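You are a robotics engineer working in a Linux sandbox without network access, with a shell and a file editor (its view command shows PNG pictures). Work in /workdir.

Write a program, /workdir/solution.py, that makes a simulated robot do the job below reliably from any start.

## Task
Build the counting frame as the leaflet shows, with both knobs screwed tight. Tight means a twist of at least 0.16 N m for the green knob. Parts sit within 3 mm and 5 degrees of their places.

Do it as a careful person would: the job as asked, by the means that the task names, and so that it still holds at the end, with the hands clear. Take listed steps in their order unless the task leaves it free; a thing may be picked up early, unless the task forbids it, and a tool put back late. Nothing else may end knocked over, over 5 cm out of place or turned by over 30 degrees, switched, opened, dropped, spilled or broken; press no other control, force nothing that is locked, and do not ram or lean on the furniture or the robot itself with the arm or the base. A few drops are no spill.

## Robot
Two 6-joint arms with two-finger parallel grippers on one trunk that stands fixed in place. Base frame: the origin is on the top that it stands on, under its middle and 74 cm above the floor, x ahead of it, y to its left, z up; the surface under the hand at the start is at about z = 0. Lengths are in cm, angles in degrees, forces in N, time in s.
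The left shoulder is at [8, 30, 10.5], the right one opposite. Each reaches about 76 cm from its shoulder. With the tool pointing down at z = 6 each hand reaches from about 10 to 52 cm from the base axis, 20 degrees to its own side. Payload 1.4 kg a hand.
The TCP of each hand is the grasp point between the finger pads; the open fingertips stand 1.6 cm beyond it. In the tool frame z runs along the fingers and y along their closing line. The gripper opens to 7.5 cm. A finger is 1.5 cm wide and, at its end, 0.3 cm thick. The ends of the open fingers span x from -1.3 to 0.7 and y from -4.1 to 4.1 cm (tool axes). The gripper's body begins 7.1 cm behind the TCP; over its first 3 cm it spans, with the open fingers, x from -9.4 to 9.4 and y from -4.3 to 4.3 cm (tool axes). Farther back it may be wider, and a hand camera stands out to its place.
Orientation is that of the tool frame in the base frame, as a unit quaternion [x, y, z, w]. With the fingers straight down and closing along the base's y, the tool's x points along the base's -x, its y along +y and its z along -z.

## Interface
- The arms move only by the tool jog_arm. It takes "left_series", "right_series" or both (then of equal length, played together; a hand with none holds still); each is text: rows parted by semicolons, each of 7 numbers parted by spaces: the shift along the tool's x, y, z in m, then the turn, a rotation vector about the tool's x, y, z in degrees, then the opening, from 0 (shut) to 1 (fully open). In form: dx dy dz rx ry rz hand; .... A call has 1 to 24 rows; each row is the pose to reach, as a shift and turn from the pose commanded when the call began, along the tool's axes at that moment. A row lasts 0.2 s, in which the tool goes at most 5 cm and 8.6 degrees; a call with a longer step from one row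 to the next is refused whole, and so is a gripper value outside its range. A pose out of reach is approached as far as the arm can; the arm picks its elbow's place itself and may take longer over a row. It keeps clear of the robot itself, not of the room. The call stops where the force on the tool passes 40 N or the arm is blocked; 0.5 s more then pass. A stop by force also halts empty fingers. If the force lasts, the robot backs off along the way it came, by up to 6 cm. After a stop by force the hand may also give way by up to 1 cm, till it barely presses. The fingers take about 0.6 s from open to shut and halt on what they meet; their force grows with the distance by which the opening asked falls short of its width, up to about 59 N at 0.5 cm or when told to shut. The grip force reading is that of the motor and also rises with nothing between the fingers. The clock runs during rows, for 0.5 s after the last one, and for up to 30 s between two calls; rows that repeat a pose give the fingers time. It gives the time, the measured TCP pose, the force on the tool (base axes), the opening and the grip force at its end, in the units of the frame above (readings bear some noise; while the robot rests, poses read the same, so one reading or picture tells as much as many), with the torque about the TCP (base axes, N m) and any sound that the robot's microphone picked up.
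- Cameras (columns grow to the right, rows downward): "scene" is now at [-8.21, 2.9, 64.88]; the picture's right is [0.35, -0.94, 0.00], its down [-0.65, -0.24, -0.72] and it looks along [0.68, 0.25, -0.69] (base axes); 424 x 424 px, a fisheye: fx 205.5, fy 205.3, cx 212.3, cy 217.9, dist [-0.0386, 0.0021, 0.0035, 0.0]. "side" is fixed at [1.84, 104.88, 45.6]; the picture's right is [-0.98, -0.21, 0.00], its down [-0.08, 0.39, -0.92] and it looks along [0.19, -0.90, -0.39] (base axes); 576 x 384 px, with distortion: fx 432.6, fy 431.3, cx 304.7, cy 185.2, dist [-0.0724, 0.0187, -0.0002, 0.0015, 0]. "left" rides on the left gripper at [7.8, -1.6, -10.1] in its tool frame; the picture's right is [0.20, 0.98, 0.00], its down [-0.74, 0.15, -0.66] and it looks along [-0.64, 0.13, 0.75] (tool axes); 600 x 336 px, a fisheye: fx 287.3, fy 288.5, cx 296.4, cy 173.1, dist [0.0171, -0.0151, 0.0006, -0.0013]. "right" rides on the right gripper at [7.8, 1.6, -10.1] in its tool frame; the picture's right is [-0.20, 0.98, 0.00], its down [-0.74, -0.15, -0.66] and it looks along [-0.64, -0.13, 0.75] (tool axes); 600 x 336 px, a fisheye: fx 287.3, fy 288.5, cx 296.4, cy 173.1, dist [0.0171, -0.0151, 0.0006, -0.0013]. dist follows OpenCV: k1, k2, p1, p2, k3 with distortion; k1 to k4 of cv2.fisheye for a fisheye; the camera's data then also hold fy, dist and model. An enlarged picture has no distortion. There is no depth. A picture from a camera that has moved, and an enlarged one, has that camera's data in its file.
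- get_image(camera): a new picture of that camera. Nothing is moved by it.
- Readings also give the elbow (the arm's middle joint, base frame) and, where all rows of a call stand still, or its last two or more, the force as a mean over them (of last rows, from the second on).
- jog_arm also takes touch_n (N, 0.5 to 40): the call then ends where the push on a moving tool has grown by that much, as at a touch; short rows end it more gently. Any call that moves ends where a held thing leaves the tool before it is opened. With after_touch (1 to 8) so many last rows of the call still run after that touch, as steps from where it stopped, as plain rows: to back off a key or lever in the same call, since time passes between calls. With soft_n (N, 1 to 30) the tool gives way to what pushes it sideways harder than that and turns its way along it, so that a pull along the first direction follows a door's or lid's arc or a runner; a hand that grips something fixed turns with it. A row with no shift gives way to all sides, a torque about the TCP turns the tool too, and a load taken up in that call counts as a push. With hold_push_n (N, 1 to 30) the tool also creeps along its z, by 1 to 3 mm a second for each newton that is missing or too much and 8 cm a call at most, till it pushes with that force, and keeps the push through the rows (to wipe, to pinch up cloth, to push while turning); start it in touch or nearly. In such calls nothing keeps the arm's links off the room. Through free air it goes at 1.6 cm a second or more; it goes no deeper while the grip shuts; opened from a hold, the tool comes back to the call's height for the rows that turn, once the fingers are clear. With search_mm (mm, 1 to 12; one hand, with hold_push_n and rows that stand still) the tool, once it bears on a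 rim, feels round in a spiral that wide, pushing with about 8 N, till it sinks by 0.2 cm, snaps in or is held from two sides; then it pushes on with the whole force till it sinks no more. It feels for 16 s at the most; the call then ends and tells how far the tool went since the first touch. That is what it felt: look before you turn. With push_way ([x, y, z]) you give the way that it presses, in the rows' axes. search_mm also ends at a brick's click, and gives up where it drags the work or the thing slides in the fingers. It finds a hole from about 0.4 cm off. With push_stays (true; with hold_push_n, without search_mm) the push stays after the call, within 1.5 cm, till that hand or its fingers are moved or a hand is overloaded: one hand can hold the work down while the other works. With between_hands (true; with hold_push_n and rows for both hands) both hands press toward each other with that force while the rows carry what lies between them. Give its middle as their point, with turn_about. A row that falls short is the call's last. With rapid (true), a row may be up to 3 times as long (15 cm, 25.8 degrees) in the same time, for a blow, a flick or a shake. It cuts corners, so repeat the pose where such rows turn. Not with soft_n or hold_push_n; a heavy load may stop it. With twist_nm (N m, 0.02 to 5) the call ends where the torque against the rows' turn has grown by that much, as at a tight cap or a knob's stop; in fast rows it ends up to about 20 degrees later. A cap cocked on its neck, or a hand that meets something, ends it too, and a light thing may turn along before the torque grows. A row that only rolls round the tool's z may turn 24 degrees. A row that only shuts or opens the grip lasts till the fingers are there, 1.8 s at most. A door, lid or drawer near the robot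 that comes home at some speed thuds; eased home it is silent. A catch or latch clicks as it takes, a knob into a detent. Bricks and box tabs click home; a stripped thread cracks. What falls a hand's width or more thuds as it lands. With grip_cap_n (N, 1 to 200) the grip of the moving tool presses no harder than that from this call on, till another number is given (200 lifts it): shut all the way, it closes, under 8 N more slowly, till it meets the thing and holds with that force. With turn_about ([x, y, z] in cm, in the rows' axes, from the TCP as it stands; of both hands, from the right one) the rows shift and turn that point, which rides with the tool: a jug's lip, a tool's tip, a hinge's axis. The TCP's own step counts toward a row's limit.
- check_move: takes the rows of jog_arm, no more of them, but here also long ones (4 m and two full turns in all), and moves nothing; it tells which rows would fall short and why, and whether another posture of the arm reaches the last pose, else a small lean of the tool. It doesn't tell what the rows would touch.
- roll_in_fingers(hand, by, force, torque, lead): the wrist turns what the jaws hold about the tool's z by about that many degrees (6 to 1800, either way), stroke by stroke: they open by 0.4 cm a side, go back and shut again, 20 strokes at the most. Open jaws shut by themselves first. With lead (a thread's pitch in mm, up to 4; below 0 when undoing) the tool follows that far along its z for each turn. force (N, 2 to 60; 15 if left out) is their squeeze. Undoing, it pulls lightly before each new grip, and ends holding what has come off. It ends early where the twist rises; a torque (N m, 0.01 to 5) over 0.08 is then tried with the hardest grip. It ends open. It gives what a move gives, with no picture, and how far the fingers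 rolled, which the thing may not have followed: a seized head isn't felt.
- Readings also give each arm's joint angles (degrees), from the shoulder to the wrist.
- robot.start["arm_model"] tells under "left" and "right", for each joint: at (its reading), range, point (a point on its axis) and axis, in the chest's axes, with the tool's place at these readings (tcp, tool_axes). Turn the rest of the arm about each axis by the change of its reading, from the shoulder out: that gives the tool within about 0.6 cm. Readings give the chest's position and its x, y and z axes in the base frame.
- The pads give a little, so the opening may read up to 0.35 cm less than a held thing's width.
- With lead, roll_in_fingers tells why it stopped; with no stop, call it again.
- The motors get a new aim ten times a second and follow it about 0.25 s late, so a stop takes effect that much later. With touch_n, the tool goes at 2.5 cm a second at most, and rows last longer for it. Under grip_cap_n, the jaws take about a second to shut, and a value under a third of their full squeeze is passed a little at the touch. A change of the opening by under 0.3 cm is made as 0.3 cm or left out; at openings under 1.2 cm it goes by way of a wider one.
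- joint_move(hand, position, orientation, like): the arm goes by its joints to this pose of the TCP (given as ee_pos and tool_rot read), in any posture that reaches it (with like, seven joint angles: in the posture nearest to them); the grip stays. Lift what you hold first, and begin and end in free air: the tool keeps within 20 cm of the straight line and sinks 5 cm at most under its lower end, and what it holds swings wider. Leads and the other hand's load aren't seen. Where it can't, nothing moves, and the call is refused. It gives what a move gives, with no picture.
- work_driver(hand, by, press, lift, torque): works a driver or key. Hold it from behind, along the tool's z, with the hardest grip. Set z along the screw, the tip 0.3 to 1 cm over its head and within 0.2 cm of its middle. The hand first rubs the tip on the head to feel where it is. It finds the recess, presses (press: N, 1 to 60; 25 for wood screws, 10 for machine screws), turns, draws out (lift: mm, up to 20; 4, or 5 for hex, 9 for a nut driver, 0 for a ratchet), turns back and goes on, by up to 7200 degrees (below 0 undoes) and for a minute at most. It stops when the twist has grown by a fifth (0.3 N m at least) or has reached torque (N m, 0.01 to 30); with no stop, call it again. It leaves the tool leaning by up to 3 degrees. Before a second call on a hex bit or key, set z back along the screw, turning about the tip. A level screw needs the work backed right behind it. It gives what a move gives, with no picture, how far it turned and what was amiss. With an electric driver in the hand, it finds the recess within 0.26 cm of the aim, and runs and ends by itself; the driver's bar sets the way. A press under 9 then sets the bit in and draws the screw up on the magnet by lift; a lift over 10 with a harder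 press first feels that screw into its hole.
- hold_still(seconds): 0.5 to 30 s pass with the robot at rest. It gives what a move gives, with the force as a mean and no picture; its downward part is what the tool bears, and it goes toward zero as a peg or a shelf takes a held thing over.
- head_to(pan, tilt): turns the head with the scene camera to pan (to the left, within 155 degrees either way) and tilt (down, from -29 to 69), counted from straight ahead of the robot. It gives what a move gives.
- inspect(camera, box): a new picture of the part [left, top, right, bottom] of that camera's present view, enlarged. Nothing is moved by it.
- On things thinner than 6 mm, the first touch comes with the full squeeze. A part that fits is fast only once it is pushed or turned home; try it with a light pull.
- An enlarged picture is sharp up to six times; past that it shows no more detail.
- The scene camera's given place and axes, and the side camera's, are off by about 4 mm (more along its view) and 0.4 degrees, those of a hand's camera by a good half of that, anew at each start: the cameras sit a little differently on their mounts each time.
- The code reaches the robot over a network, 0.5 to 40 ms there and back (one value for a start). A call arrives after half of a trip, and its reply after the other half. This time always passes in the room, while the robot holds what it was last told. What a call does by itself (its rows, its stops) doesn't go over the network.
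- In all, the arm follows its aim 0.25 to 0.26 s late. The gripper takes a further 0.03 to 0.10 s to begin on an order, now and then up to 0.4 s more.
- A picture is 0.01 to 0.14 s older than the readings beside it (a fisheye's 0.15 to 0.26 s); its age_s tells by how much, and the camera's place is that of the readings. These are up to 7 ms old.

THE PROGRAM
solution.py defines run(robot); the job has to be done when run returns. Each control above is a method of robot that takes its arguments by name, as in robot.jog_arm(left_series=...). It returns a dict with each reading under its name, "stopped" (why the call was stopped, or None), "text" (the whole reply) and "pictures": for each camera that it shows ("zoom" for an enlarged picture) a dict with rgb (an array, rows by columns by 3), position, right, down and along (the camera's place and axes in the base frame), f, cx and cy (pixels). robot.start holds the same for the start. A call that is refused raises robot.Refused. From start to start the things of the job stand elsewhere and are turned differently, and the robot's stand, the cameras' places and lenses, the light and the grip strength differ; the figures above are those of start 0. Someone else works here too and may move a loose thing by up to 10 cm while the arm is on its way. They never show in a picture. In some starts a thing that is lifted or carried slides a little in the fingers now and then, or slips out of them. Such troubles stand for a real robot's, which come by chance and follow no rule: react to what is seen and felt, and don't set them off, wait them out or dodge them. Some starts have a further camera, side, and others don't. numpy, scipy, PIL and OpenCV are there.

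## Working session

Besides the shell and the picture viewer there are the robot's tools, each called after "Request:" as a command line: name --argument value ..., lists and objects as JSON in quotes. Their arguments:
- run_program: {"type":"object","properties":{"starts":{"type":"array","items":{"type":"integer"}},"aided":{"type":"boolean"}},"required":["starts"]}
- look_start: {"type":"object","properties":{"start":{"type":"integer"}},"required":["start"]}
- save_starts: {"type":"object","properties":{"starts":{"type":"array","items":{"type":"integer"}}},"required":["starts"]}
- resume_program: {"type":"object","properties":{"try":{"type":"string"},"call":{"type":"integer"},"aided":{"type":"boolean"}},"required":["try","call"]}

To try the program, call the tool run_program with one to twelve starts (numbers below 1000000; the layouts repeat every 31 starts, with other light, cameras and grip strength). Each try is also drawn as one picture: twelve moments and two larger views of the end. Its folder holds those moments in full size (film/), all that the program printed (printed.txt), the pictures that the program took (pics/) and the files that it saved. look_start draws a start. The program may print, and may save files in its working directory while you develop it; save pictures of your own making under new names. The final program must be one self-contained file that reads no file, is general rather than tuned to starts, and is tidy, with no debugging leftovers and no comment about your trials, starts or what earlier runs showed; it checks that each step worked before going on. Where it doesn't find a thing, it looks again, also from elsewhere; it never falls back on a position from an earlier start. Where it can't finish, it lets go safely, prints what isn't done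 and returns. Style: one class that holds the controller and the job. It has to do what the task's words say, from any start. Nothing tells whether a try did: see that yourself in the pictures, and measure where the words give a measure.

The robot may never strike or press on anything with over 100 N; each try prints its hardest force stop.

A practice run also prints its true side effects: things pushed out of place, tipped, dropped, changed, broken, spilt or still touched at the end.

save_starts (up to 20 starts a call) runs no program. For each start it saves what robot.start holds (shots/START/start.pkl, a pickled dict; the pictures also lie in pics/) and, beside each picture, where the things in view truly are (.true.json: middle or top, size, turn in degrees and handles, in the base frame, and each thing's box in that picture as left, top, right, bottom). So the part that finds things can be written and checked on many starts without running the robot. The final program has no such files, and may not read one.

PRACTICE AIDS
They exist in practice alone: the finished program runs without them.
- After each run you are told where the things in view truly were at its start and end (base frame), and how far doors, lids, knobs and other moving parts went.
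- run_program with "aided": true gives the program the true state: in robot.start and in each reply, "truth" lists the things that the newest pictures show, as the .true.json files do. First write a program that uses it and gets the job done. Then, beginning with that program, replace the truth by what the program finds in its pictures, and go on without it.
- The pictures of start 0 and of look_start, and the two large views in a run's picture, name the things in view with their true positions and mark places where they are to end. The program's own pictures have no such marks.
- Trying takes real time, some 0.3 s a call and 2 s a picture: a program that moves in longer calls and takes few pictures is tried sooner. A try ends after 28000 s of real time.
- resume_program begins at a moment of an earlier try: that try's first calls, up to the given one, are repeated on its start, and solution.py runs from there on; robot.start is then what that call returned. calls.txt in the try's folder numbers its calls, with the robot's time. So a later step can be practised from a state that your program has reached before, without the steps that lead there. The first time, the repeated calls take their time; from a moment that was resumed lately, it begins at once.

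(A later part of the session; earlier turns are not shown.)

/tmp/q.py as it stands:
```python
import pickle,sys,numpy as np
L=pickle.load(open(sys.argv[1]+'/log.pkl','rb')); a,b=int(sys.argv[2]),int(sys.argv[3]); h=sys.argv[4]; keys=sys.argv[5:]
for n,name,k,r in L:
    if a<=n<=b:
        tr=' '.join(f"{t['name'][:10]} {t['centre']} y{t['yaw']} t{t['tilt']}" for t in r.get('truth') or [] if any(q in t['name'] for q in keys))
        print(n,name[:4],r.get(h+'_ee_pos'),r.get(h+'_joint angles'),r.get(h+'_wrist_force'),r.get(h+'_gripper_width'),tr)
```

Request:
run_program --starts '[279,280,282,285,287,289,290,291,292,295,296,297]' --aided true

```text
start 279: the program ran to its end; ended at 1529 s after 885 calls; force stops 0; side effects: none; picture: runs/051_start279/film.png
truly, at the start (base frame, cm): counting frame base middle [20.0, -1.2, 9.3], turned 74.0 degrees; wooden rod middle [36.1, 1.7, 8.5], turned -99.0 degrees; wooden rod middle [35.4, -2.8, 8.5], turned -99.0 degrees; wooden rod middle [34.8, -7.2, 8.5], turned -99.0 degrees; red wooden bead middle [24.2, 50.7, 1.8], turned -105.0 degrees; red wooden bead middle [16.4, 46.1, 1.8], turned -105.0 degrees; yellow wooden bead middle [19.7, 58.5, 1.8], turned -105.0 degrees; yellow wooden bead middle [28.8, 42.9, 1.8], turned -105.0 degrees; yellow wooden bead middle [25.9, 56.9, 1.8], turned -105.0 degrees; blue wooden bead middle [18.1, 52.3, 1.8], turned -105.0 degrees; blue wooden bead middle [22.6, 44.5, 1.8], turned -105.0 degrees; blue wooden bead middle [32.1, 55.2, 1.8], turned -105.0 degrees; blue wooden bead middle [30.4, 49.0, 1.8], turned -105.0 degrees; top rail middle [37.8, 20.9, 0.9], turned -75.0 degrees; green knob middle [16.0, 20.3, 1.2], turned 100.0 degrees;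 green knob middle [37.0, -17.0, 1.2], turned 162.0 degrees
truly, at the end (base frame, cm): counting frame base middle [20.2, -1.2, 9.3], turned 73.0 degrees; wooden rod middle [21.6, 3.6, 8.7], turned -72.0 degrees; wooden rod middle [20.2, -1.2, 8.7], turned -103.0 degrees; wooden rod middle [18.7, -6.0, 8.7], turned -84.0 degrees; red wooden bead middle [18.8, -6.0, 4.1], turned 139.0 degrees; red wooden bead middle [18.7, -5.9, 6.7], turned 84.0 degrees; yellow wooden bead middle [20.2, -1.2, 4.1], turned 135.0 degrees; yellow wooden bead middle [20.2, -1.2, 9.3], turned 164.0 degrees; yellow wooden bead middle [20.1, -1.2, 6.7], turned 156.0 degrees; blue wooden bead middle [21.6, 3.5, 4.1], turned 106.0 degrees; blue wooden bead middle [21.6, 3.5, 11.9], turned 105.0 degrees; blue wooden bead middle [21.6, 3.5, 9.3], turned 140.0 degrees; blue wooden bead middle [21.6, 3.5, 6.7], turned 140.0 degrees; top rail middle [20.2, -1.2, 16.7], turned -107.0 degrees; green knob middle [23.0, 8.1, 18.7], turned 66.0 degrees; green knob middle [17.3, -10.6, 18.7], turned -158.0 degrees
  [483] !! stopped in row 7 (left hand): the held thing left the tool; the commanded pose is now the measured one ['stopped in row 7 (left hand): the held thing left the  [fit_rail('rail', 0.0, 15.8) @475]
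Setback: the rail has slipped out of the left hand. [fit_rail('rail', 0.0, 15.8) @475]
The counting frame is built. [tighten(9.8,) @751]
real time 2181 calls 885 t 1527.0 [tighten(9.8,) @751]

start 280: the program ran to its end; ended at 1821 s after 995 calls; force stops 0; side effects: none; picture: runs/051_start280/film.png
truly, at the start (base frame, cm): counting frame base middle [17.5, 23.6, 9.3], turned -86.0 degrees; wooden rod middle [31.4, 0.6, 8.5], turned -74.0 degrees; wooden rod middle [32.7, -3.7, 8.5], turned -74.0 degrees; wooden rod middle [33.9, -8.0, 8.5], turned -74.0 degrees; red wooden bead middle [30.5, 50.5, 1.8], turned -85.0 degrees; red wooden bead middle [24.7, 43.5, 1.8], turned -85.0 degrees; yellow wooden bead middle [23.6, 56.3, 1.8], turned -85.0 degrees; yellow wooden bead middle [37.5, 44.7, 1.8], turned -85.0 degrees; yellow wooden bead middle [29.9, 56.9, 1.8], turned -85.0 degrees; blue wooden bead middle [24.2, 49.9, 1.8], turned -85.0 degrees; blue wooden bead middle [31.1, 44.1, 1.8], turned -85.0 degrees; blue wooden bead middle [36.3, 57.5, 1.8], turned -85.0 degrees; blue wooden bead middle [36.9, 51.1, 1.8], turned -85.0 degrees; top rail middle [28.5, 23.9, 0.9], turned 89.0 degrees; green knob middle [52.2, -11.1, 1.2], turned 126.0 degrees; green knob middle [36.6, 9.9, 1.2], turned -61.0 degrees
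truly, at the end (base frame, cm): counting frame base middle [15.4, 11.1, 9.3], turned -103.0 degrees; wooden rod middle [14.2, 6.3, 8.7], turned -44.0 degrees; wooden rod middle [16.5, 16.0, 8.7], turned -45.0 degrees; wooden rod middle [15.4, 11.2, 8.7], turned -42.0 degrees; red wooden bead middle [16.5, 16.1, 6.7], turned 178.0 degrees; red wooden bead middle [16.5, 16.1, 4.1], turned 151.0 degrees; yellow wooden bead middle [15.4, 11.2, 6.7], turned 136.0 degrees; yellow wooden bead middle [15.3, 11.1, 4.1], turned -165.0 degrees; yellow wooden bead middle [15.4, 11.2, 9.3], turned 165.0 degrees; blue wooden bead middle [14.3, 6.3, 6.7], turned 150.0 degrees; blue wooden bead middle [14.3, 6.3, 4.1], turned 166.0 degrees; blue wooden bead middle [14.2, 6.3, 11.9], turned 150.0 degrees; blue wooden bead middle [14.2, 6.3, 9.3], turned 150.0 degrees; top rail middle [15.4, 11.2, 16.7], turned 77.0 degrees; green knob middle [17.6, 20.7, 18.7], turned 163.0 degrees; green knob middle [13.2, 1.6, 18.7], turned -90.0 degrees
NOTE shift base right [ -2. -12.] -15  [17.5, 23.6, 9.3] yaw -86.0 tilt 0  >  [15.2, 11.2, 9.3] yaw -98.0 tilt 0 | est-true [0.31 0.42 0.  ] lean 0.0 [shift_base: call 49 t=126.5 @49]
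The counting frame is built. [tighten(9.8,) @834]
real time 2434 calls 995 t 1818.2 [tighten(9.8,) @834]

start 282: the program ran to its end; ended at 1589 s after 904 calls; force stops 0; side effects: none; picture: runs/051_start282/film.png
truly, at the start (base frame, cm): counting frame base middle [29.0, -3.1, 9.3], turned -96.0 degrees; wooden rod middle [34.9, -23.3, 8.5], turned -111.0 degrees; wooden rod middle [33.2, -27.5, 8.5], turned -111.0 degrees; wooden rod middle [31.6, -31.7, 8.5], turned -111.0 degrees; red wooden bead middle [32.4, 29.9, 1.8], turned -107.0 degrees; red wooden bead middle [24.5, 25.6, 1.8], turned -107.0 degrees; yellow wooden bead middle [28.2, 37.8, 1.8], turned -107.0 degrees; yellow wooden bead middle [36.7, 21.9, 1.8], turned -107.0 degrees; yellow wooden bead middle [34.3, 36.0, 1.8], turned -107.0 degrees; blue wooden bead middle [26.3, 31.7, 1.8], turned -107.0 degrees; blue wooden bead middle [30.6, 23.7, 1.8], turned -107.0 degrees; blue wooden bead middle [40.4, 34.1, 1.8], turned -107.0 degrees; blue wooden bead middle [38.6, 28.0, 1.8], turned -107.0 degrees; top rail middle [41.5, -2.8, 0.9], turned -88.0 degrees; green knob middle [10.9, -14.1, 1.2], turned 178.0 degrees; green knob middle [45.0, -36.3, 1.2], turned 166.0 degrees
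truly, at the end (base frame, cm): counting frame base middle [29.5, -2.8, 9.3], turned -95.0 degrees; wooden rod middle [29.0, -7.8, 8.7], turned -61.0 degrees; wooden rod middle [29.5, -2.8, 8.7], turned -28.0 degrees; wooden rod middle [29.9, 2.1, 8.7], turned -26.0 degrees; red wooden bead middle [29.9, 2.1, 4.1], turned 179.0 degrees; red wooden bead middle [29.9, 2.2, 6.7], turned -98.0 degrees; yellow wooden bead middle [29.5, -2.8, 9.3], turned 149.0 degrees; yellow wooden bead middle [29.5, -2.8, 6.7], turned -165.0 degrees; yellow wooden bead middle [29.5, -2.8, 4.1], turned -165.0 degrees; blue wooden bead middle [29.0, -7.8, 11.9], turned 162.0 degrees; blue wooden bead middle [29.0, -7.7, 4.1], turned -165.0 degrees; blue wooden bead middle [29.0, -7.7, 9.3], turned -165.0 degrees; blue wooden bead middle [29.0, -7.7, 6.7], turned -166.0 degrees; top rail middle [29.4, -2.8, 16.7], turned -95.0 degrees; green knob middle [30.4, 6.9, 18.7], turned -119.0 degrees; green knob middle [28.6, -12.6, 18.7], turned -140.0 degrees
The counting frame is built. [tighten(9.8,) @760]
real time 2218 calls 904 t 1586.4 [tighten(9.8,) @760]

start 285: the program ran to its end; ended at 1576 s after 912 calls; force stops 0; side effects: none; picture: runs/051_start285/film.png
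truly, at the start (base frame, cm): counting frame base middle [22.1, 16.9, 9.3], turned 15.0 degrees; wooden rod middle [35.5, 0.2, 8.5], turned -61.0 degrees; wooden rod middle [37.7, -3.8, 8.5], turned -61.0 degrees; wooden rod middle [39.9, -7.7, 8.5], turned -61.0 degrees; red wooden bead middle [24.6, 50.7, 1.8], turned -74.0 degrees; red wooden bead middle [20.2, 42.7, 1.8], turned -74.0 degrees; yellow wooden bead middle [16.6, 55.0, 1.8], turned -74.0 degrees; yellow wooden bead middle [32.5, 46.3, 1.8], turned -74.0 degrees; yellow wooden bead middle [22.8, 56.8, 1.8], turned -74.0 degrees; blue wooden bead middle [18.4, 48.9, 1.8], turned -74.0 degrees; blue wooden bead middle [26.3, 44.5, 1.8], turned -74.0 degrees; blue wooden bead middle [28.9, 58.6, 1.8], turned -74.0 degrees; blue wooden bead middle [30.7, 52.4, 1.8], turned -74.0 degrees; top rail middle [42.0, 18.7, 0.9], turned 76.0 degrees; green knob middle [16.5, -9.9, 1.2], turned 136.0 degrees; green knob middle [18.4, 1.4, 1.2], turned -112.0 degrees
truly, at the end (base frame, cm): counting frame base middle [22.1, 17.1, 9.3], turned 14.0 degrees; wooden rod middle [22.1, 17.1, 8.7], turned -75.0 degrees; wooden rod middle [17.2, 15.8, 8.7], turned -78.0 degrees; wooden rod middle [26.9, 18.3, 8.7], turned -75.0 degrees; red wooden bead middle [17.2, 15.8, 4.1], turned 177.0 degrees; red wooden bead middle [17.2, 15.8, 6.7], turned 139.0 degrees; yellow wooden bead middle [22.1, 17.1, 6.7], turned 174.0 degrees; yellow wooden bead middle [22.1, 17.1, 4.1], turned -141.0 degrees; yellow wooden bead middle [22.1, 17.0, 9.3], turned -149.0 degrees; blue wooden bead middle [26.9, 18.2, 11.9], turned -155.0 degrees; blue wooden bead middle [26.9, 18.2, 4.1], turned -146.0 degrees; blue wooden bead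 middle [26.9, 18.2, 9.3], turned -149.0 degrees; blue wooden bead middle [26.9, 18.2, 6.7], turned -123.0 degrees; top rail middle [22.1, 17.1, 16.7], turned -166.0 degrees; green knob middle [31.6, 19.5, 18.7], turned -157.0 degrees; green knob middle [12.6, 14.7, 18.7], turned -125.0 degrees
The counting frame is built. [tighten(9.8,) @750]
real time 2258 calls 912 t 1573.7 [tighten(9.8,) @750]

start 287: the program ran to its end; ended at 1700 s after 949 calls; force stops 0; side effects: none; picture: runs/051_start287/film.png
truly, at the start (base frame, cm): counting frame base middle [22.0, -0.9, 9.3], turned 77.0 degrees; wooden rod middle [36.1, -16.7, 8.5], turned -90.0 degrees; wooden rod middle [36.1, -21.2, 8.5], turned -90.0 degrees; wooden rod middle [36.1, -25.7, 8.5], turned -90.0 degrees; red wooden bead middle [28.4, 31.8, 1.8], turned -100.0 degrees; red wooden bead middle [21.1, 26.5, 1.8], turned -100.0 degrees; yellow wooden bead middle [23.2, 39.1, 1.8], turned -100.0 degrees; yellow wooden bead middle [33.7, 24.4, 1.8], turned -100.0 degrees; yellow wooden bead middle [29.5, 38.1, 1.8], turned -100.0 degrees; blue wooden bead middle [22.1, 32.8, 1.8], turned -100.0 degrees; blue wooden bead middle [27.4, 25.5, 1.8], turned -100.0 degrees; blue wooden bead middle [35.8, 37.0, 1.8], turned -100.0 degrees; blue wooden bead middle [34.7, 30.7, 1.8], turned -100.0 degrees; top rail middle [40.6, 2.2, 0.9], turned -118.0 degrees; green knob middle [12.3, -20.0, 1.2], turned -53.0 degrees; green knob middle [43.7, -17.8, 1.2], turned 96.0 degrees
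truly, at the end (base frame, cm): counting frame base middle [21.9, -0.8, 9.3], turned 69.0 degrees; wooden rod middle [20.2, -5.5, 8.7], turned -52.0 degrees; wooden rod middle [21.9, -0.8, 8.7], turned -33.0 degrees; wooden rod middle [23.7, 3.8, 8.7], turned -34.0 degrees; red wooden bead middle [20.2, -5.5, 4.1], turned 148.0 degrees; red wooden bead middle [20.2, -5.5, 6.7], turned -127.0 degrees; yellow wooden bead middle [21.8, -0.8, 9.3], turned 135.0 degrees; yellow wooden bead middle [21.9, -0.8, 6.7], turned -169.0 degrees; yellow wooden bead middle [21.9, -0.8, 4.1], turned -179.0 degrees; blue wooden bead middle [23.6, 3.8, 11.9], turned 132.0 degrees; blue wooden bead middle [23.7, 3.8, 6.7], turned 166.0 degrees; blue wooden bead middle [23.6, 3.8, 4.1], turned 166.0 degrees; blue wooden bead middle [23.6, 3.8, 9.3], turned 142.0 degrees; top rail middle [21.9, -0.9, 16.7], turned -111.0 degrees; green knob middle [25.4, 8.3, 18.7], turned 55.0 degrees; green knob middle [18.5, -10.0, 18.7], turned 151.0 degrees
Setback: the blue 3 is not where it was. [thread_bead('blue', 5.0, 4.1) @362]
The counting frame is built. [tighten(9.8,) @802]
real time 2276 calls 949 t 1698.0 [tighten(9.8,) @802]

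start 289: the program ran to its end; ended at 1976 s after 1165 calls; force stops 0; side effects: none; picture: runs/051_start289/film.png
truly, at the start (base frame, cm): counting frame base middle [20.1, -5.6, 9.3], turned 62.0 degrees; wooden rod middle [36.0, -33.9, 8.5], turned -119.0 degrees; wooden rod middle [33.8, -37.9, 8.5], turned -119.0 degrees; wooden rod middle [31.7, -41.8, 8.5], turned -119.0 degrees; red wooden bead middle [33.5, 23.4, 1.8], turned -72.0 degrees; red wooden bead middle [29.3, 15.4, 1.8], turned -72.0 degrees; yellow wooden bead middle [25.4, 27.6, 1.8], turned -72.0 degrees; yellow wooden bead middle [41.5, 19.3, 1.8], turned -72.0 degrees; yellow wooden bead middle [31.5, 29.5, 1.8], turned -72.0 degrees; blue wooden bead middle [27.4, 21.5, 1.8], turned -72.0 degrees; blue wooden bead middle [35.4, 17.3, 1.8], turned -72.0 degrees; blue wooden bead middle [37.6, 31.5, 1.8], turned -72.0 degrees; blue wooden bead middle [39.6, 25.4, 1.8], turned -72.0 degrees; top rail middle [41.7, -10.0, 0.9], turned 59.0 degrees; green knob middle [14.1, -28.9, 1.2], turned 76.0 degrees; green knob middle [19.9, -24.7, 1.2], turned 28.0 degrees
truly, at the end (base frame, cm): counting frame base middle [20.2, -5.5, 9.3], turned 63.0 degrees; wooden rod middle [22.4, -1.1, 8.7], turned -57.0 degrees; wooden rod middle [20.1, -5.5, 8.7], turned -40.0 degrees; wooden rod middle [17.9, -9.9, 8.7], turned -26.0 degrees; red wooden bead middle [17.9, -9.9, 6.7], turned -147.0 degrees; red wooden bead middle [17.9, -9.9, 4.1], turned -56.0 degrees; yellow wooden bead middle [20.2, -5.5, 9.3], turned -86.0 degrees; yellow wooden bead middle [20.1, -5.5, 6.7], turned -146.0 degrees; yellow wooden bead middle [20.1, -5.5, 4.1], turned -162.0 degrees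; blue wooden bead middle [22.4, -1.1, 6.7], turned -162.0 degrees; blue wooden bead middle [22.4, -1.1, 4.1], turned -131.0 degrees; blue wooden bead middle [22.4, -1.1, 9.3], turned -162.0 degrees; blue wooden bead middle [22.5, -1.1, 11.9], turned -148.0 degrees; top rail middle [20.1, -5.5, 16.7], turned 63.0 degrees; green knob middle [24.6, 3.2, 18.7], turned -63.0 degrees; green knob middle [15.7, -14.2, 18.7], turned 64.0 degrees
NOTE tries 6 [fit_rail('rail', 0.0, 15.8) @450]
Setback: the rail does not go in. [fit_rail('rail', 0.0, 15.8) @450]
NOTE tries 6 [fit_rail('rail', 0.0, 15.8) @628]
Setback: the rail does not go in. [fit_rail('rail', 0.0, 15.8) @628]
  [848] !! None ["right hand out of reach, approached as far as the arm can: row 1 (row 1: the arm would meet the robot's body; short by 0.4 cm and 2.0 degrees)"] [start_knob('knob', 9.8, 19.3) @838]
The counting frame is built. [tighten(9.8,) @1032]
real time 2710 calls 1165 t 1971.9 [tighten(9.8,) @1032]

start 290: the program ran to its end; ended at 1670 s after 899 calls; force stops 0; side effects: none; picture: runs/051_start290/film.png
truly, at the start (base frame, cm): counting frame base middle [25.7, 4.6, 9.3], turned -100.0 degrees; wooden rod middle [34.1, -15.9, 8.5], turned -85.0 degrees; wooden rod middle [34.5, -20.4, 8.5], turned -85.0 degrees; wooden rod middle [34.9, -24.9, 8.5], turned -85.0 degrees; red wooden bead middle [28.9, 31.4, 1.8], turned -83.0 degrees; red wooden bead middle [23.4, 24.3, 1.8], turned -83.0 degrees; yellow wooden bead middle [21.8, 37.0, 1.8], turned -83.0 degrees; yellow wooden bead middle [36.1, 25.9, 1.8], turned -83.0 degrees; yellow wooden bead middle [28.1, 37.8, 1.8], turned -83.0 degrees; blue wooden bead middle [22.6, 30.6, 1.8], turned -83.0 degrees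; blue wooden bead middle [29.7, 25.1, 1.8], turned -83.0 degrees; blue wooden bead middle [34.5, 38.6, 1.8], turned -83.0 degrees; blue wooden bead middle [35.3, 32.2, 1.8], turned -83.0 degrees; top rail middle [38.4, 1.5, 0.9], turned -81.0 degrees; green knob middle [15.2, -0.2, 1.2], turned -114.0 degrees; green knob middle [19.8, -12.7, 1.2], turned -138.0 degrees
truly, at the end (base frame, cm): counting frame base middle [26.0, 4.6, 9.3], turned -104.0 degrees; wooden rod middle [24.8, -0.3, 8.7], turned -38.0 degrees; wooden rod middle [27.2, 9.5, 8.7], turned -38.0 degrees; wooden rod middle [26.0, 4.6, 8.7], turned -39.0 degrees; red wooden bead middle [27.2, 9.5, 6.7], turned 170.0 degrees; red wooden bead middle [27.1, 9.5, 4.1], turned -100.0 degrees; yellow wooden bead middle [26.0, 4.6, 9.3], turned 153.0 degrees; yellow wooden bead middle [26.0, 4.6, 4.1], turned -145.0 degrees; yellow wooden bead middle [26.0, 4.6, 6.7], turned -132.0 degrees; blue wooden bead middle [24.8, -0.2, 11.9], turned 169.0 degrees; blue wooden bead middle [24.8, -0.3, 4.1], turned -143.0 degrees; blue wooden bead middle [24.8, -0.2, 9.3], turned -162.0 degrees; blue wooden bead middle [24.8, -0.3, 6.7], turned -153.0 degrees; top rail middle [26.0, 4.6, 16.7], turned -104.0 degrees; green knob middle [28.3, 14.1, 18.7], turned -55.0 degrees; green knob middle [23.7, -4.9, 18.7], turned -172.0 degrees
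The counting frame is built. [tighten(9.8,) @754]
real time 2228 calls 899 t 1667.5 [tighten(9.8,) @754]

start 291: the program ran to its end; ended at 1859 s after 1048 calls; force stops 0; side effects: none; picture: runs/051_start291/film.png
truly, at the start (base frame, cm): counting frame base middle [20.5, 13.1, 9.3], turned -43.0 degrees; wooden rod middle [25.0, -14.0, 8.5], turned -61.0 degrees; wooden rod middle [27.2, -17.9, 8.5], turned -61.0 degrees; wooden rod middle [29.4, -21.8, 8.5], turned -61.0 degrees; red wooden bead middle [26.4, 41.0, 1.8], turned -83.0 degrees; red wooden bead middle [20.8, 33.9, 1.8], turned -83.0 degrees; yellow wooden bead middle [19.3, 46.6, 1.8], turned -83.0 degrees; yellow wooden bead middle [33.5, 35.4, 1.8], turned -83.0 degrees; yellow wooden bead middle [25.6, 47.3, 1.8], turned -83.0 degrees; blue wooden bead middle [20.0, 40.2, 1.8], turned -83.0 degrees; blue wooden bead middle [27.1, 34.6, 1.8], turned -83.0 degrees; blue wooden bead middle [32.0, 48.1, 1.8], turned -83.0 degrees; blue wooden bead middle [32.7, 41.7, 1.8], turned -83.0 degrees; top rail middle [40.3, 15.0, 0.9], turned -82.0 degrees; green knob middle [18.4, -2.6, 1.2], turned -173.0 degrees; green knob middle [17.5, -13.2, 1.2], turned 173.0 degrees
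truly, at the end (base frame, cm): counting frame base middle [21.1, 13.2, 9.3], turned -48.0 degrees; wooden rod middle [24.5, 9.5, 8.7], turned -62.0 degrees; wooden rod middle [21.1, 13.2, 8.7], turned -17.0 degrees; wooden rod middle [17.8, 16.9, 8.7], turned -16.0 degrees; red wooden bead middle [17.8, 17.0, 6.7], turned -104.0 degrees; red wooden bead middle [17.8, 17.0, 4.1], turned 152.0 degrees; yellow wooden bead middle [21.1, 13.2, 9.3], turned 152.0 degrees; yellow wooden bead middle [21.1, 13.2, 4.1], turned -149.0 degrees; yellow wooden bead middle [21.2, 13.2, 6.7], turned -157.0 degrees; blue wooden bead middle [24.5, 9.6, 11.9], turned 153.0 degrees; blue wooden bead middle [24.5, 9.6, 9.3], turned -159.0 degrees; blue wooden bead middle [24.5, 9.6, 6.7], turned -157.0 degrees; blue wooden bead middle [24.5, 9.5, 4.1], turned -158.0 degrees; top rail middle [21.1, 13.2, 16.7], turned -48.0 degrees; green knob middle [14.5, 20.5, 18.7], turned -143.0 degrees; green knob middle [27.7, 6.0, 18.7], turned 176.0 degrees
  [198] !! None ["left hand out of reach, approached as far as the arm can: row 5 (row 5: the arm would meet the robot's body; short by 0.7 cm and 0.0 degrees)"] [thread_bead('red', -5.0, 4.1) @187]
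Setback: the left hand has come too near the robot's body. [thread_bead('red', -5.0, 4.1) @187]
  [571] !! stopped in row 5 (left hand): the held thing left the tool; the commanded pose is now the measured one ['stopped in row 5 (left hand): the held thing left the  [fit_rail('rail', 0.0, 15.8) @560]
Setback: the rail has slipped out of the left hand. [fit_rail('rail', 0.0, 15.8) @560]
The counting frame is built. [tighten(9.8,) @900]
real time 2470 calls 1048 t 1856.7 [tighten(9.8,) @900]

start 292: the program ran to its end; ended at 1329 s after 667 calls; force stops 0; side effects: none; picture: runs/051_start292/film.png
truly, at the start (base frame, cm): counting frame base middle [15.1, -8.0, 9.3], turned -146.0 degrees; wooden rod middle [31.9, -36.1, 8.5], turned -90.0 degrees; wooden rod middle [31.9, -40.6, 8.5], turned -90.0 degrees; wooden rod middle [31.9, -45.1, 8.5], turned -90.0 degrees; red wooden bead middle [28.0, 13.6, 1.8], turned -93.0 degrees; red wooden bead middle [21.3, 7.5, 1.8], turned -93.0 degrees; yellow wooden bead middle [22.0, 20.3, 1.8], turned -93.0 degrees; yellow wooden bead middle [34.1, 6.9, 1.8], turned -93.0 degrees; yellow wooden bead middle [28.4, 20.0, 1.8], turned -93.0 degrees; blue wooden bead middle [21.6, 13.9, 1.8], turned -93.0 degrees; blue wooden bead middle [27.7, 7.2, 1.8], turned -93.0 degrees; blue wooden bead middle [34.7, 19.7, 1.8], turned -93.0 degrees; blue wooden bead middle [34.4, 13.3, 1.8], turned -93.0 degrees; top rail middle [39.6, -12.4, 0.9], turned 71.0 degrees; green knob middle [13.5, -37.5, 1.2], turned 124.0 degrees; green knob middle [43.3, -36.8, 1.2], turned 162.0 degrees
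truly, at the end (base frame, cm): counting frame base middle [22.6, -19.7, 3.1], turned -150.0 degrees; wooden rod middle [22.3, -19.1, 3.0], turned 39.0 degrees; wooden rod middle [18.0, -21.7, 3.0], turned 44.0 degrees; wooden rod middle [26.7, -16.6, 3.0], turned 44.0 degrees; red wooden bead middle [26.9, -17.0, 2.8], turned -164.0 degrees; red wooden bead middle [25.0, -13.8, 3.4], turned -156.0 degrees; yellow wooden bead middle [20.4, -15.9, 3.5], turned -160.0 degrees; yellow wooden bead middle [23.4, -21.0, 2.6], turned -158.0 degrees; yellow wooden bead middle [22.1, -18.7, 3.0], turned -160.0 degrees; blue wooden bead middle [23.4, 8.2, 1.8], turned -92.0 degrees; blue wooden bead middle [16.9, -19.8, 3.2], turned -150.0 degrees; blue wooden bead middle [34.7, 19.7, 1.8], turned -93.0 degrees; blue wooden bead middle [34.4, 13.3, 1.8], turned -93.0 degrees; top rail middle [39.5, -12.6, 0.9], turned 72.0 degrees; green knob middle [13.5, -37.5, 1.2], turned 124.0 degrees; green knob middle [43.3, -36.8, 1.2], turned 162.0 degrees
Setback: the right hand does not get to [23.5  8.2  1.8]. [thread_bead('blue', 5.0, 6.7) @357]
Setback: the base was not found. [thread_bead('blue', 5.0, 6.7) @357]
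Setback: the base was not found. [thread_bead('blue', 5.0, 6.7) @357]
Setback: the base was not found. [thread_bead('blue', 5.0, 6.7) @357]
Setback: the base was not found. [thread_bead('blue', 5.0, 6.7) @357]
Setback: the base was not found. [thread_bead('blue', 5.0, 6.7) @357]
Not done: a blue bead, a blue bead, a blue bead, a rail, a knob, a knob, tightening a knob, tightening a knob. [thread_bead('blue', 5.0, 6.7) @357]
real time 1530 calls 667 t 1328.6 [thread_bead('blue', 5.0, 6.7) @357]

start 295: the program ran to its end; ended at 1702 s after 935 calls; force stops 0; side effects: none; picture: runs/051_start295/film.png
truly, at the start (base frame, cm): counting frame base middle [28.1, -16.9, 9.3], turned -3.0 degrees; wooden rod middle [30.9, -39.0, 8.5], turned -89.0 degrees; wooden rod middle [31.0, -43.5, 8.5], turned -89.0 degrees; wooden rod middle [31.0, -47.9, 8.5], turned -89.0 degrees; red wooden bead middle [22.0, 6.2, 1.8], turned -81.0 degrees; red wooden bead middle [16.7, -1.1, 1.8], turned -81.0 degrees; yellow wooden bead middle [14.7, 11.5, 1.8], turned -81.0 degrees; yellow wooden bead middle [29.3, 0.9, 1.8], turned -81.0 degrees; yellow wooden bead middle [21.0, 12.5, 1.8], turned -81.0 degrees; blue wooden bead middle [15.7, 5.2, 1.8], turned -81.0 degrees; blue wooden bead middle [23.0, -0.1, 1.8], turned -81.0 degrees; blue wooden bead middle [27.3, 13.5, 1.8], turned -81.0 degrees; blue wooden bead middle [28.3, 7.2, 1.8], turned -81.0 degrees; top rail middle [40.8, -36.7, 0.9], turned -97.0 degrees; green knob middle [51.2, -40.6, 1.2], turned 12.0 degrees; green knob middle [15.8, -25.4, 1.2], turned 102.0 degrees
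truly, at the end (base frame, cm): counting frame base middle [28.3, -16.6, 9.3], turned -4.0 degrees; wooden rod middle [33.3, -16.9, 8.7], turned -61.0 degrees; wooden rod middle [28.3, -16.6, 8.7], turned -77.0 degrees; wooden rod middle [23.3, -16.3, 8.7], turned -79.0 degrees; red wooden bead middle [23.4, -16.3, 6.7], turned -131.0 degrees; red wooden bead middle [23.4, -16.3, 4.1], turned -113.0 degrees; yellow wooden bead middle [28.3, -16.6, 4.1], turned -127.0 degrees; yellow wooden bead middle [28.3, -16.6, 9.3], turned -80.0 degrees; yellow wooden bead middle [28.3, -16.6, 6.7], turned -126.0 degrees; blue wooden bead middle [33.3, -16.9, 6.7], turned -125.0 degrees; blue wooden bead middle [33.2, -17.0, 4.1], turned -113.0 degrees; blue wooden bead middle [33.3, -16.8, 11.9], turned -112.0 degrees; blue wooden bead middle [33.3, -16.8, 9.3], turned -113.0 degrees; top rail middle [28.4, -16.6, 16.7], turned -4.0 degrees; green knob middle [18.5, -16.0, 18.7], turned 63.0 degrees; green knob middle [38.1, -17.3, 18.7], turned -173.0 degrees
  [870] !! None ["right hand out of reach, approached as far as the arm can: row 1 (row 1: the arm can't take that pose from this posture; short by 0.0 cm and 3.0 degrees [tighten(9.8,) @785]
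The counting frame is built. [tighten(9.8,) @785]
real time 2324 calls 935 t 1700.1 [tighten(9.8,) @785]

start 296: the program ran to its end; ended at 1839 s after 1002 calls; force stops 0; side effects: none; picture: runs/051_start296/film.png
truly, at the start (base frame, cm): counting frame base middle [10.0, -13.4, 9.3], turned 180.0 degrees; wooden rod middle [38.9, -22.5, 8.5], turned -111.0 degrees; wooden rod middle [37.3, -26.7, 8.5], turned -111.0 degrees; wooden rod middle [35.6, -30.9, 8.5], turned -111.0 degrees; red wooden bead middle [35.2, 35.4, 1.8], turned -113.0 degrees; red wooden bead middle [26.8, 32.0, 1.8], turned -113.0 degrees; yellow wooden bead middle [31.8, 43.8, 1.8], turned -113.0 degrees; yellow wooden bead middle [38.5, 27.0, 1.8], turned -113.0 degrees; yellow wooden bead middle [37.7, 41.3, 1.8], turned -113.0 degrees; blue wooden bead middle [29.3, 37.9, 1.8], turned -113.0 degrees; blue wooden bead middle [32.6, 29.5, 1.8], turned -113.0 degrees; blue wooden bead middle [43.6, 38.7, 1.8], turned -113.0 degrees; blue wooden bead middle [41.0, 32.8, 1.8], turned -113.0 degrees; top rail middle [28.2, -5.2, 0.9], turned -83.0 degrees; green knob middle [40.0, 7.4, 1.2], turned -59.0 degrees; green knob middle [18.0, -26.9, 1.2], turned -146.0 degrees
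truly, at the end (base frame, cm): counting frame base middle [12.4, -9.2, 9.3], turned -165.0 degrees; wooden rod middle [17.3, -7.9, 8.7], turned -52.0 degrees; wooden rod middle [7.6, -10.5, 8.7], turned -6.0 degrees; wooden rod middle [12.4, -9.2, 8.7], turned -6.0 degrees; red wooden bead middle [17.3, -8.0, 6.7], turned -173.0 degrees; red wooden bead middle [17.2, -7.9, 4.1], turned 142.0 degrees; yellow wooden bead middle [12.4, -9.1, 6.7], turned 127.0 degrees; yellow wooden bead middle [12.4, -9.1, 9.3], turned 176.0 degrees; yellow wooden bead middle [12.4, -9.1, 4.1], turned 175.0 degrees; blue wooden bead middle [7.7, -10.4, 6.7], turned 127.0 degrees; blue wooden bead middle [7.6, -10.5, 4.1], turned 145.0 degrees; blue wooden bead middle [7.6, -10.4, 11.9], turned 127.0 degrees; blue wooden bead middle [7.7, -10.4, 9.3], turned 142.0 degrees; top rail middle [12.5, -9.1, 16.7], turned -165.0 degrees; green knob middle [21.9, -6.7, 18.7], turned -37.0 degrees; green knob middle [3.0, -11.7, 18.7], turned -157.0 degrees
NOTE shift base left [2. 4.] -345  [10.0, -13.4, 9.3] yaw 180.0 tilt 0  >  [12.4, -9.2, 9.3] yaw -166.0 tilt 0 | est-true [-0.15 -0.34 -0.  ] lean 0.0 [shift_base: call 34 t=83.5 @34]
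The counting frame is built. [tighten(9.8,) @820]
real time 2495 calls 1002 t 1836.8 [tighten(9.8,) @820]

start 297: the program ran to its end; ended at 1465 s after 729 calls; force stops 0; side effects: none; picture: runs/051_start297/film.png
truly, at the start (base frame, cm): counting frame base middle [23.1, 3.3, 9.3], turned 11.0 degrees; wooden rod middle [27.0, -9.5, 8.5], turned -67.0 degrees; wooden rod middle [28.8, -13.7, 8.5], turned -67.0 degrees; wooden rod middle [30.5, -17.8, 8.5], turned -67.0 degrees; red wooden bead middle [28.9, 45.7, 1.8], turned -98.0 degrees; red wooden bead middle [21.7, 40.2, 1.8], turned -98.0 degrees; yellow wooden bead middle [23.4, 52.9, 1.8], turned -98.0 degrees; yellow wooden bead middle [34.4, 38.5, 1.8], turned -98.0 degrees; yellow wooden bead middle [29.7, 52.1, 1.8], turned -98.0 degrees; blue wooden bead middle [22.5, 46.6, 1.8], turned -98.0 degrees; blue wooden bead middle [28.0, 39.4, 1.8], turned -98.0 degrees; blue wooden bead middle [36.1, 51.2, 1.8], turned -98.0 degrees; blue wooden bead middle [35.2, 44.9, 1.8], turned -98.0 degrees; top rail middle [42.2, 4.8, 0.9], turned 93.0 degrees; green knob middle [29.8, 26.9, 1.2], turned -77.0 degrees; green knob middle [26.1, 18.7, 1.2], turned -106.0 degrees
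truly, at the end (base frame, cm): counting frame base middle [23.1, 3.3, 9.3], turned 11.0 degrees; wooden rod middle [23.1, 3.4, 8.7], turned -90.0 degrees; wooden rod middle [18.2, 2.4, 8.7], turned -88.0 degrees; wooden rod middle [28.1, 4.3, 8.7], turned -56.0 degrees; red wooden bead middle [18.2, 2.3, 4.1], turned 139.0 degrees; red wooden bead middle [18.2, 2.3, 6.7], turned 103.0 degrees; yellow wooden bead middle [23.1, 3.4, 6.7], turned 130.0 degrees; yellow wooden bead middle [23.1, 3.4, 9.3], turned -168.0 degrees; yellow wooden bead middle [23.1, 3.4, 4.1], turned 169.0 degrees; blue wooden bead middle [28.2, 4.3, 11.9], turned 154.0 degrees; blue wooden bead middle [28.0, 4.3, 4.1], turned -174.0 degrees; blue wooden bead middle [28.1, 4.4, 9.3], turned -158.0 degrees; blue wooden bead middle [28.1, 4.4, 6.7], turned -166.0 degrees; top rail middle [45.8, 5.1, 1.6], turned 89.0 degrees; green knob middle [29.8, 26.9, 1.2], turned -77.0 degrees; green knob middle [26.1, 18.7, 1.2], turned -106.0 degrees
  [500] !! stopped in row 5 (right hand): the held thing left the tool; the commanded pose is now the measured one ['stopped in row 5 (right hand): the held thing left th [fit_rail('rail', 0.0, 15.8) @485]
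Setback: the rail has slipped out of the right hand. [fit_rail('rail', 0.0, 15.8) @485]
Setback: a part is missing. [fit_rail('rail', 0.0, 15.8) @551]
Setback: a part is missing. [fit_rail('rail', 0.0, 15.8) @595]
Setback: a part is missing. [fit_rail('rail', 0.0, 15.8) @639]
Setback: a part is missing. [fit_rail('rail', 0.0, 15.8) @683]
Setback: a part is missing. [fit_rail('rail', 0.0, 15.8) @729]
Not done: a rail, a knob, a knob, tightening a knob, tightening a knob. [fit_rail('rail', 0.0, 15.8) @729]
real time 1532 calls 729 t 1465.2 [fit_rail('rail', 0.0, 15.8) @729]
```

```bash
cd /workdir && awk '/^== thread_bead.*call 357/{p=1} p{print}' runs/051_start292/log.txt | head -40 | cut -c1-260; python3 /tmp/q.py runs/051_start292 355 385 right base | grep -v None | cut -c1-250
```

```text
== thread_bead('blue', 5.0, 6.7) real 838: call 357 t=577.6
APPROACH right blue 2 [21.64 13.39  2.49] tilt 27
  [360] travel left  [-140.   17.   60.   77.   89.    2.] 5.2
  [363] travel right [-0.39  0.22  0.09] rot [0.1 0.4 0.3] [72. 22. 92. 34. 88. -0.] 4.9
  [364] confirm right ('blue 2',) 0.00/33 | 0.00/33 [-0.  0.  0.] 
  [368] confirm scene ('blue 2',) 0.00/7 + 0.00/33 | 0.00/7 + 0.00/33 | 0.84/24 + 0.65/40 [ 1.68 -5.78  0.  ] MOVED blue 2
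  [369] glide [-0.32  0.66  0.52] rot [ 1.2  0.4 -0.2] F [-1.4, 5.8, 0.7]
  [370] confirm right ('blue 2',) 0.74/37 | 0.75/37 [ 0.02 -0.01  0.  ] 
  [371] glide [-0.47  0.21  0.89] rot [ 0.9  0.9 -1. ] F [-3.9, -1.0, 7.9]
  [375] settle x4 0.55 -> 0.46
  [376] nod short 1.15 F [-5.1, -1.5, 7.2] blue 2: true [23.4, 8.2, 1.8] yaw -92.0 tilt 0 | est-true [0.1 0.  0. ] lean 0.0
  [380] settle x4 0.49 -> 0.32
  [381] nod short 0.99 F [-3.9, -1.6, 5.9] blue 2: true [23.4, 8.2, 1.8] yaw -92.0 tilt 0 | est-true [0.1 0.  0. ] lean 0.0
  [385] settle x4 0.36 -> 0.26
  [386] nod short 0.72 F [-4.9, -3.0, 5.6] blue 2: true [23.4, 8.2, 1.8] yaw -92.0 tilt 0 | est-true [0.1 0.  0. ] lean 0.0
Setback: the right hand does not get to [23.5  8.2  1.8].
  [387] glide [ 0.06 -0.25 -0.27] rot [-0.7  0.5 -0.3] F [-1.8, 0.9, -4.4]
  [390] travel right  [-141.   15.   61.   76.   91.    1.] 16.1
  [401] see scene f679 base:0.05/265 [ 1.28 -1.29  0.  ] blue 4:0.00/18 red 1:0.00/18 red 2:0.00/12 rod 1:0.03/17 rod 2:0.02/25 rod 3:0.06/22 yellow 1:0.00/20 yellow 2:0.00/12 yellow 3:0.00/12
  [402] see scene f659 base:0.07/253 [-0.04  0.81  0.  ] blue 4:0.00/16 red 1:0.12/17 red 2:0.00/11 rod 1:0.04/18 rod 2:0.05/27 rod 3:0.01/23 yellow 1:0.00/18 yellow 2:0.02/11 yellow 3:0.16/12
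  [402] see scene f461 rail:0.73/144
  [402] see scene f589 
  [402] see scene f589 blue 2:0.87/15 [-0.17  0.13  0.  ]
  [402] see scene f589 
  [402] see scene f589 
  [402] see scene f528 
  [402] see scene f206 base:0.01/98 [ 0. -0.  0.] blue 2:0.91/12 [0.12 0.31 0.  ] rail:0.58/77 red 1:0.00/11
  [402] see scene f396 base:0.04/74 [0. 0. 0.] rail:0.67/71 rod 2:0.02/15
  [402] see scene f461 base:0.01/195 [0.01 0.   0.  ] blue 2:0.87/12 [-0.08 -0.25  0.  ] blue 4:0.00/12 rail:0.73/144 red 1:0.00/12 rod 1:0.10/11 rod 2:0.01/17 rod 3:0.02/15 yellow 1:0.00/13
  [402] see scene f374 
  [402] see scene f528 base:0.03/44 [ 0. -0. -0.] rail:0.76/102 rod 1:0.04/13 rod 2:0.01/19
  [402] see scene f589 base:0.00/131 [0. 0. 0.] blue 2:0.83/15 [-0.04 -0.05  0.  ] rail:0.79/139 red 1:0.00/16 rod 1:0.05/14 rod 2:0.03/18 rod 3:0.04/19 yellow 1:0.00/17
  [402] see scene f505 
  [404] travel left  [ 57. -24.  72.  65.  93. 108.] 6.5
  [405] see left f287 base:0.02/145 [ 0. -0. -0.] blue 2:0.74/12 [ 0.01 -0.01  0.  ] rail:0.50/119 red 1:0.00/11 rod 2:0.02/13 yellow 1:0.00/11
  [407] see scene f679 base:0.02/273 [ 0.6  -0.95  0.  ] blue 2:0.91/2 [-0.01  0.01  0.  ] blue 4:0.00/18 rail:0.73/127 red 1:0.00/18 red 2:0.00/12 rod 1:0.05/17 rod 2:0.03/25 rod 3:0.14/22 yellow 1:0.00/20 yellow 2:0.00/12 yellow 3:0.00/11
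  [408] see scene f672 base:0.17/242 [-1.09 -0.14  0.  ] blue 4:0.01/18 rail:0.78/191 red 1:0.06/18 red 2:0.00/11 rod 1:0.03/18 rod 2:0.03/28 rod 3:0.06/24 yellow 1:0.08/18 yellow 2:0.00/12 yellow 3:0.10/12
  [408] see left f287 base:0.01/145 [-0.  0.  0.] blue 2:0.77/12 [ 0. -0.  0.] rail:0.50/119 red 1:0.00/11 rod 2:0.04/13 yellow 1:0.00/11
  [410] travel left  [-140.   15.   60.   77.   89.    2.] 4.5
  [412] travel right  [ 20. -11.  81.  70.  87. -78.] 4.3
355 jog_ [-23.33, -54.52, 25.04] [-140.2, 14.2, 0.0, 60.8, 76.4, 90.1, 1.0] [1.8, 0.9, -1.1] 4.81 counting f [15.1, -8.0, 9.3] y-146.0 t0
356 jog_ [-23.33, -54.53, 25.04] [-140.2, 14.2, 0.0, 60.8, 76.4, 90.1, 1.0] [1.6, 0.6, -1.4] 4.81 counting f [15.1, -8.0, 9.3] y-146.0 t0
358 jog_ [-23.35, -54.55, 25.04] [-140.2, 14.2, 0.0, 60.8, 76.4, 90.1, 1.0] [0.6, 0.3, -1.3] 4.81 counting f [15.1, -8.0, 9.3] y-146.0 t0
359 jog_ [-23.36, -54.55, 25.04] [-140.2, 14.2, 0.0, 60.7, 76.4, 90.1, 1.0] [1.4, 1.7, -0.8] 4.81 counting f [15.1, -8.0, 9.3] y-146.0 t0
360 jog_ [-23.36, -54.55, 25.03] [-140.2, 14.2, 0.0, 60.7, 76.4, 90.1, 1.0] [2.3, 1.0, -0.4] 4.81 counting f [15.1, -8.0, 9.3] y-146.0 t0
361 jog_ [37.01, -57.56, 21.09] [-42.0, 17.5, 0.0, 66.4, 67.0, 89.1, 0.2] [-4.9, 5.2, -2.9] 4.81 counting f [15.1, -8.0, 9.3] y-146.0 t0
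362 jog_ [31.01, 7.73, 18.38] [55.8, 21.8, 0.0, 68.0, 58.2, 88.0, -0.7] [0.2, 0.8, 2.6] 4.81 counting f [15.1, -8.0, 9.3] y-146.0 t0
363 jog_ [19.29, 13.86, 7.98] [72.4, 22.0, 0.0, 91.7, 34.1, 88.0, -0.4] [1.5, 5.5, 0.7] 4.81 counting f [15.1, -8.0, 9.3] y-146.0 t0
365 head [19.27, 13.86, 7.98] [72.5, 22.0, 0.0, 91.7, 34.1, 88.0, -0.4] [1.5, 7.0, 0.4] 4.81 counting f [15.1, -8.0, 9.3] y-146.0 t0
366 hold [19.26, 13.86, 7.98] [72.5, 22.0, 0.0, 91.7, 34.1, 88.0, -0.4] [2.6, 5.9, 1.5] 4.81 counting f [15.1, -8.0, 9.3] y-146.0 t0
369 jog_ [21.54, 9.57, 6.14] [67.0, 15.4, 0.0, 105.2, 26.6, 83.9, -7.6] [-1.4, 5.8, 0.7] 4.81 counting f [15.3, -8.3, 9.4] y-146.0 t3
371 jog_ [21.76, 10.07, 4.75] [66.9, 17.7, 0.0, 105.4, 24.4, 84.0, -6.8] [-3.9, -1.0, 7.9] 4.81 counting f [15.2, -8.1, 9.3] y-146.0 t1
372 jog_ [21.64, 10.3, 4.91] [67.2, 17.6, 0.0, 105.3, 24.1, 84.1, -6.7] [-1.1, 4.0, 2.4] 4.81 counting f [15.1, -8.0, 9.3] y-146.0 t0
373 jog_ [21.91, 10.3, 5.09] [66.8, 17.3, 0.0, 105.5, 23.6, 83.7, -6.9] [-1.2, 2.6, 1.5] 4.81 counting f [15.2, -8.1, 9.4] y-146.0 t1
374 jog_ [22.01, 10.28, 5.07] [66.7, 17.3, 0.0, 105.6, 23.4, 84.0, -6.8] [-1.8, 2.3, 1.2] 4.81 counting f [15.2, -8.1, 9.3] y-146.0 t1
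375 jog_ [21.97, 10.37, 5.23] [66.9, 16.8, 0.0, 106.2, 22.6, 84.2, -6.7] [-2.7, 1.5, 1.2] 4.81 counting f [15.1, -8.0, 9.3] y-146.0 t0
376 jog_ [21.92, 10.36, 5.01] [66.9, 17.1, 0.0, 106.1, 22.8, 84.1, -6.7] [-5.1, -1.5, 7.2] 4.81 counting f [15.1, -8.0, 9.3] y-146.0 t0
377 jog_ [22.0, 10.31, 5.16] [66.9, 17.0, 0.0, 105.9, 23.1, 84.3, -6.9] [-2.4, 2.3, -0.1] 4.81 counting f [15.2, -8.1, 9.3] y-146.0 t0
378 jog_ [22.05, 10.21, 5.14] [66.8, 16.9, 0.0, 105.9, 23.3, 84.3, -7.1] [-1.2, 2.8, 0.6] 4.81 counting f [15.2, -8.2, 9.4] y-146.0 t1
379 jog_ [22.0, 10.24, 5.13] [66.8, 16.9, 0.0, 106.0, 23.2, 84.3, -7.0] [-1.9, 3.5, 0.7] 4.81 counting f [15.2, -8.1, 9.3] y-146.0 t1
380 jog_ [22.01, 10.26, 5.13] [66.9, 16.9, 0.0, 106.0, 23.1, 84.5, -7.0] [-1.7, 4.0, 1.3] 4.81 counting f [15.2, -8.1, 9.3] y-146.0 t0
381 jog_ [21.95, 10.25, 4.87] [66.9, 17.4, 0.0, 105.8, 23.3, 84.4, -6.9] [-3.9, -1.6, 5.9] 4.81 counting f [15.2, -8.1, 9.3] y-146.0 t0
382 jog_ [21.96, 10.28, 5.03] [66.9, 17.3, 0.0, 105.7, 23.4, 84.3, -6.9] [-1.6, 4.3, 2.3] 4.81 counting f [15.2, -8.1, 9.3] y-146.0 t0
383 jog_ [22.0, 10.27, 5.12] [66.9, 16.9, 0.0, 106.0, 23.0, 84.4, -7.0] [-3.1, 0.1, 0.4] 4.81 counting f [15.2, -8.1, 9.3] y-146.0 t0
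384 jog_ [22.01, 10.22, 5.1] [66.9, 16.9, 0.0, 106.0, 23.1, 84.4, -7.1] [-3.1, 0.4, 0.6] 4.81 counting f [15.2, -8.1, 9.3] y-146.0 t0
385 jog_ [22.03, 10.22, 5.12] [66.9, 16.9, 0.0, 106.0, 23.2, 84.5, -7.2] [-2.0, 1.5, 0.6] 4.81 counting f [15.2, -8.2, 9.3] y-146.0 t1
```

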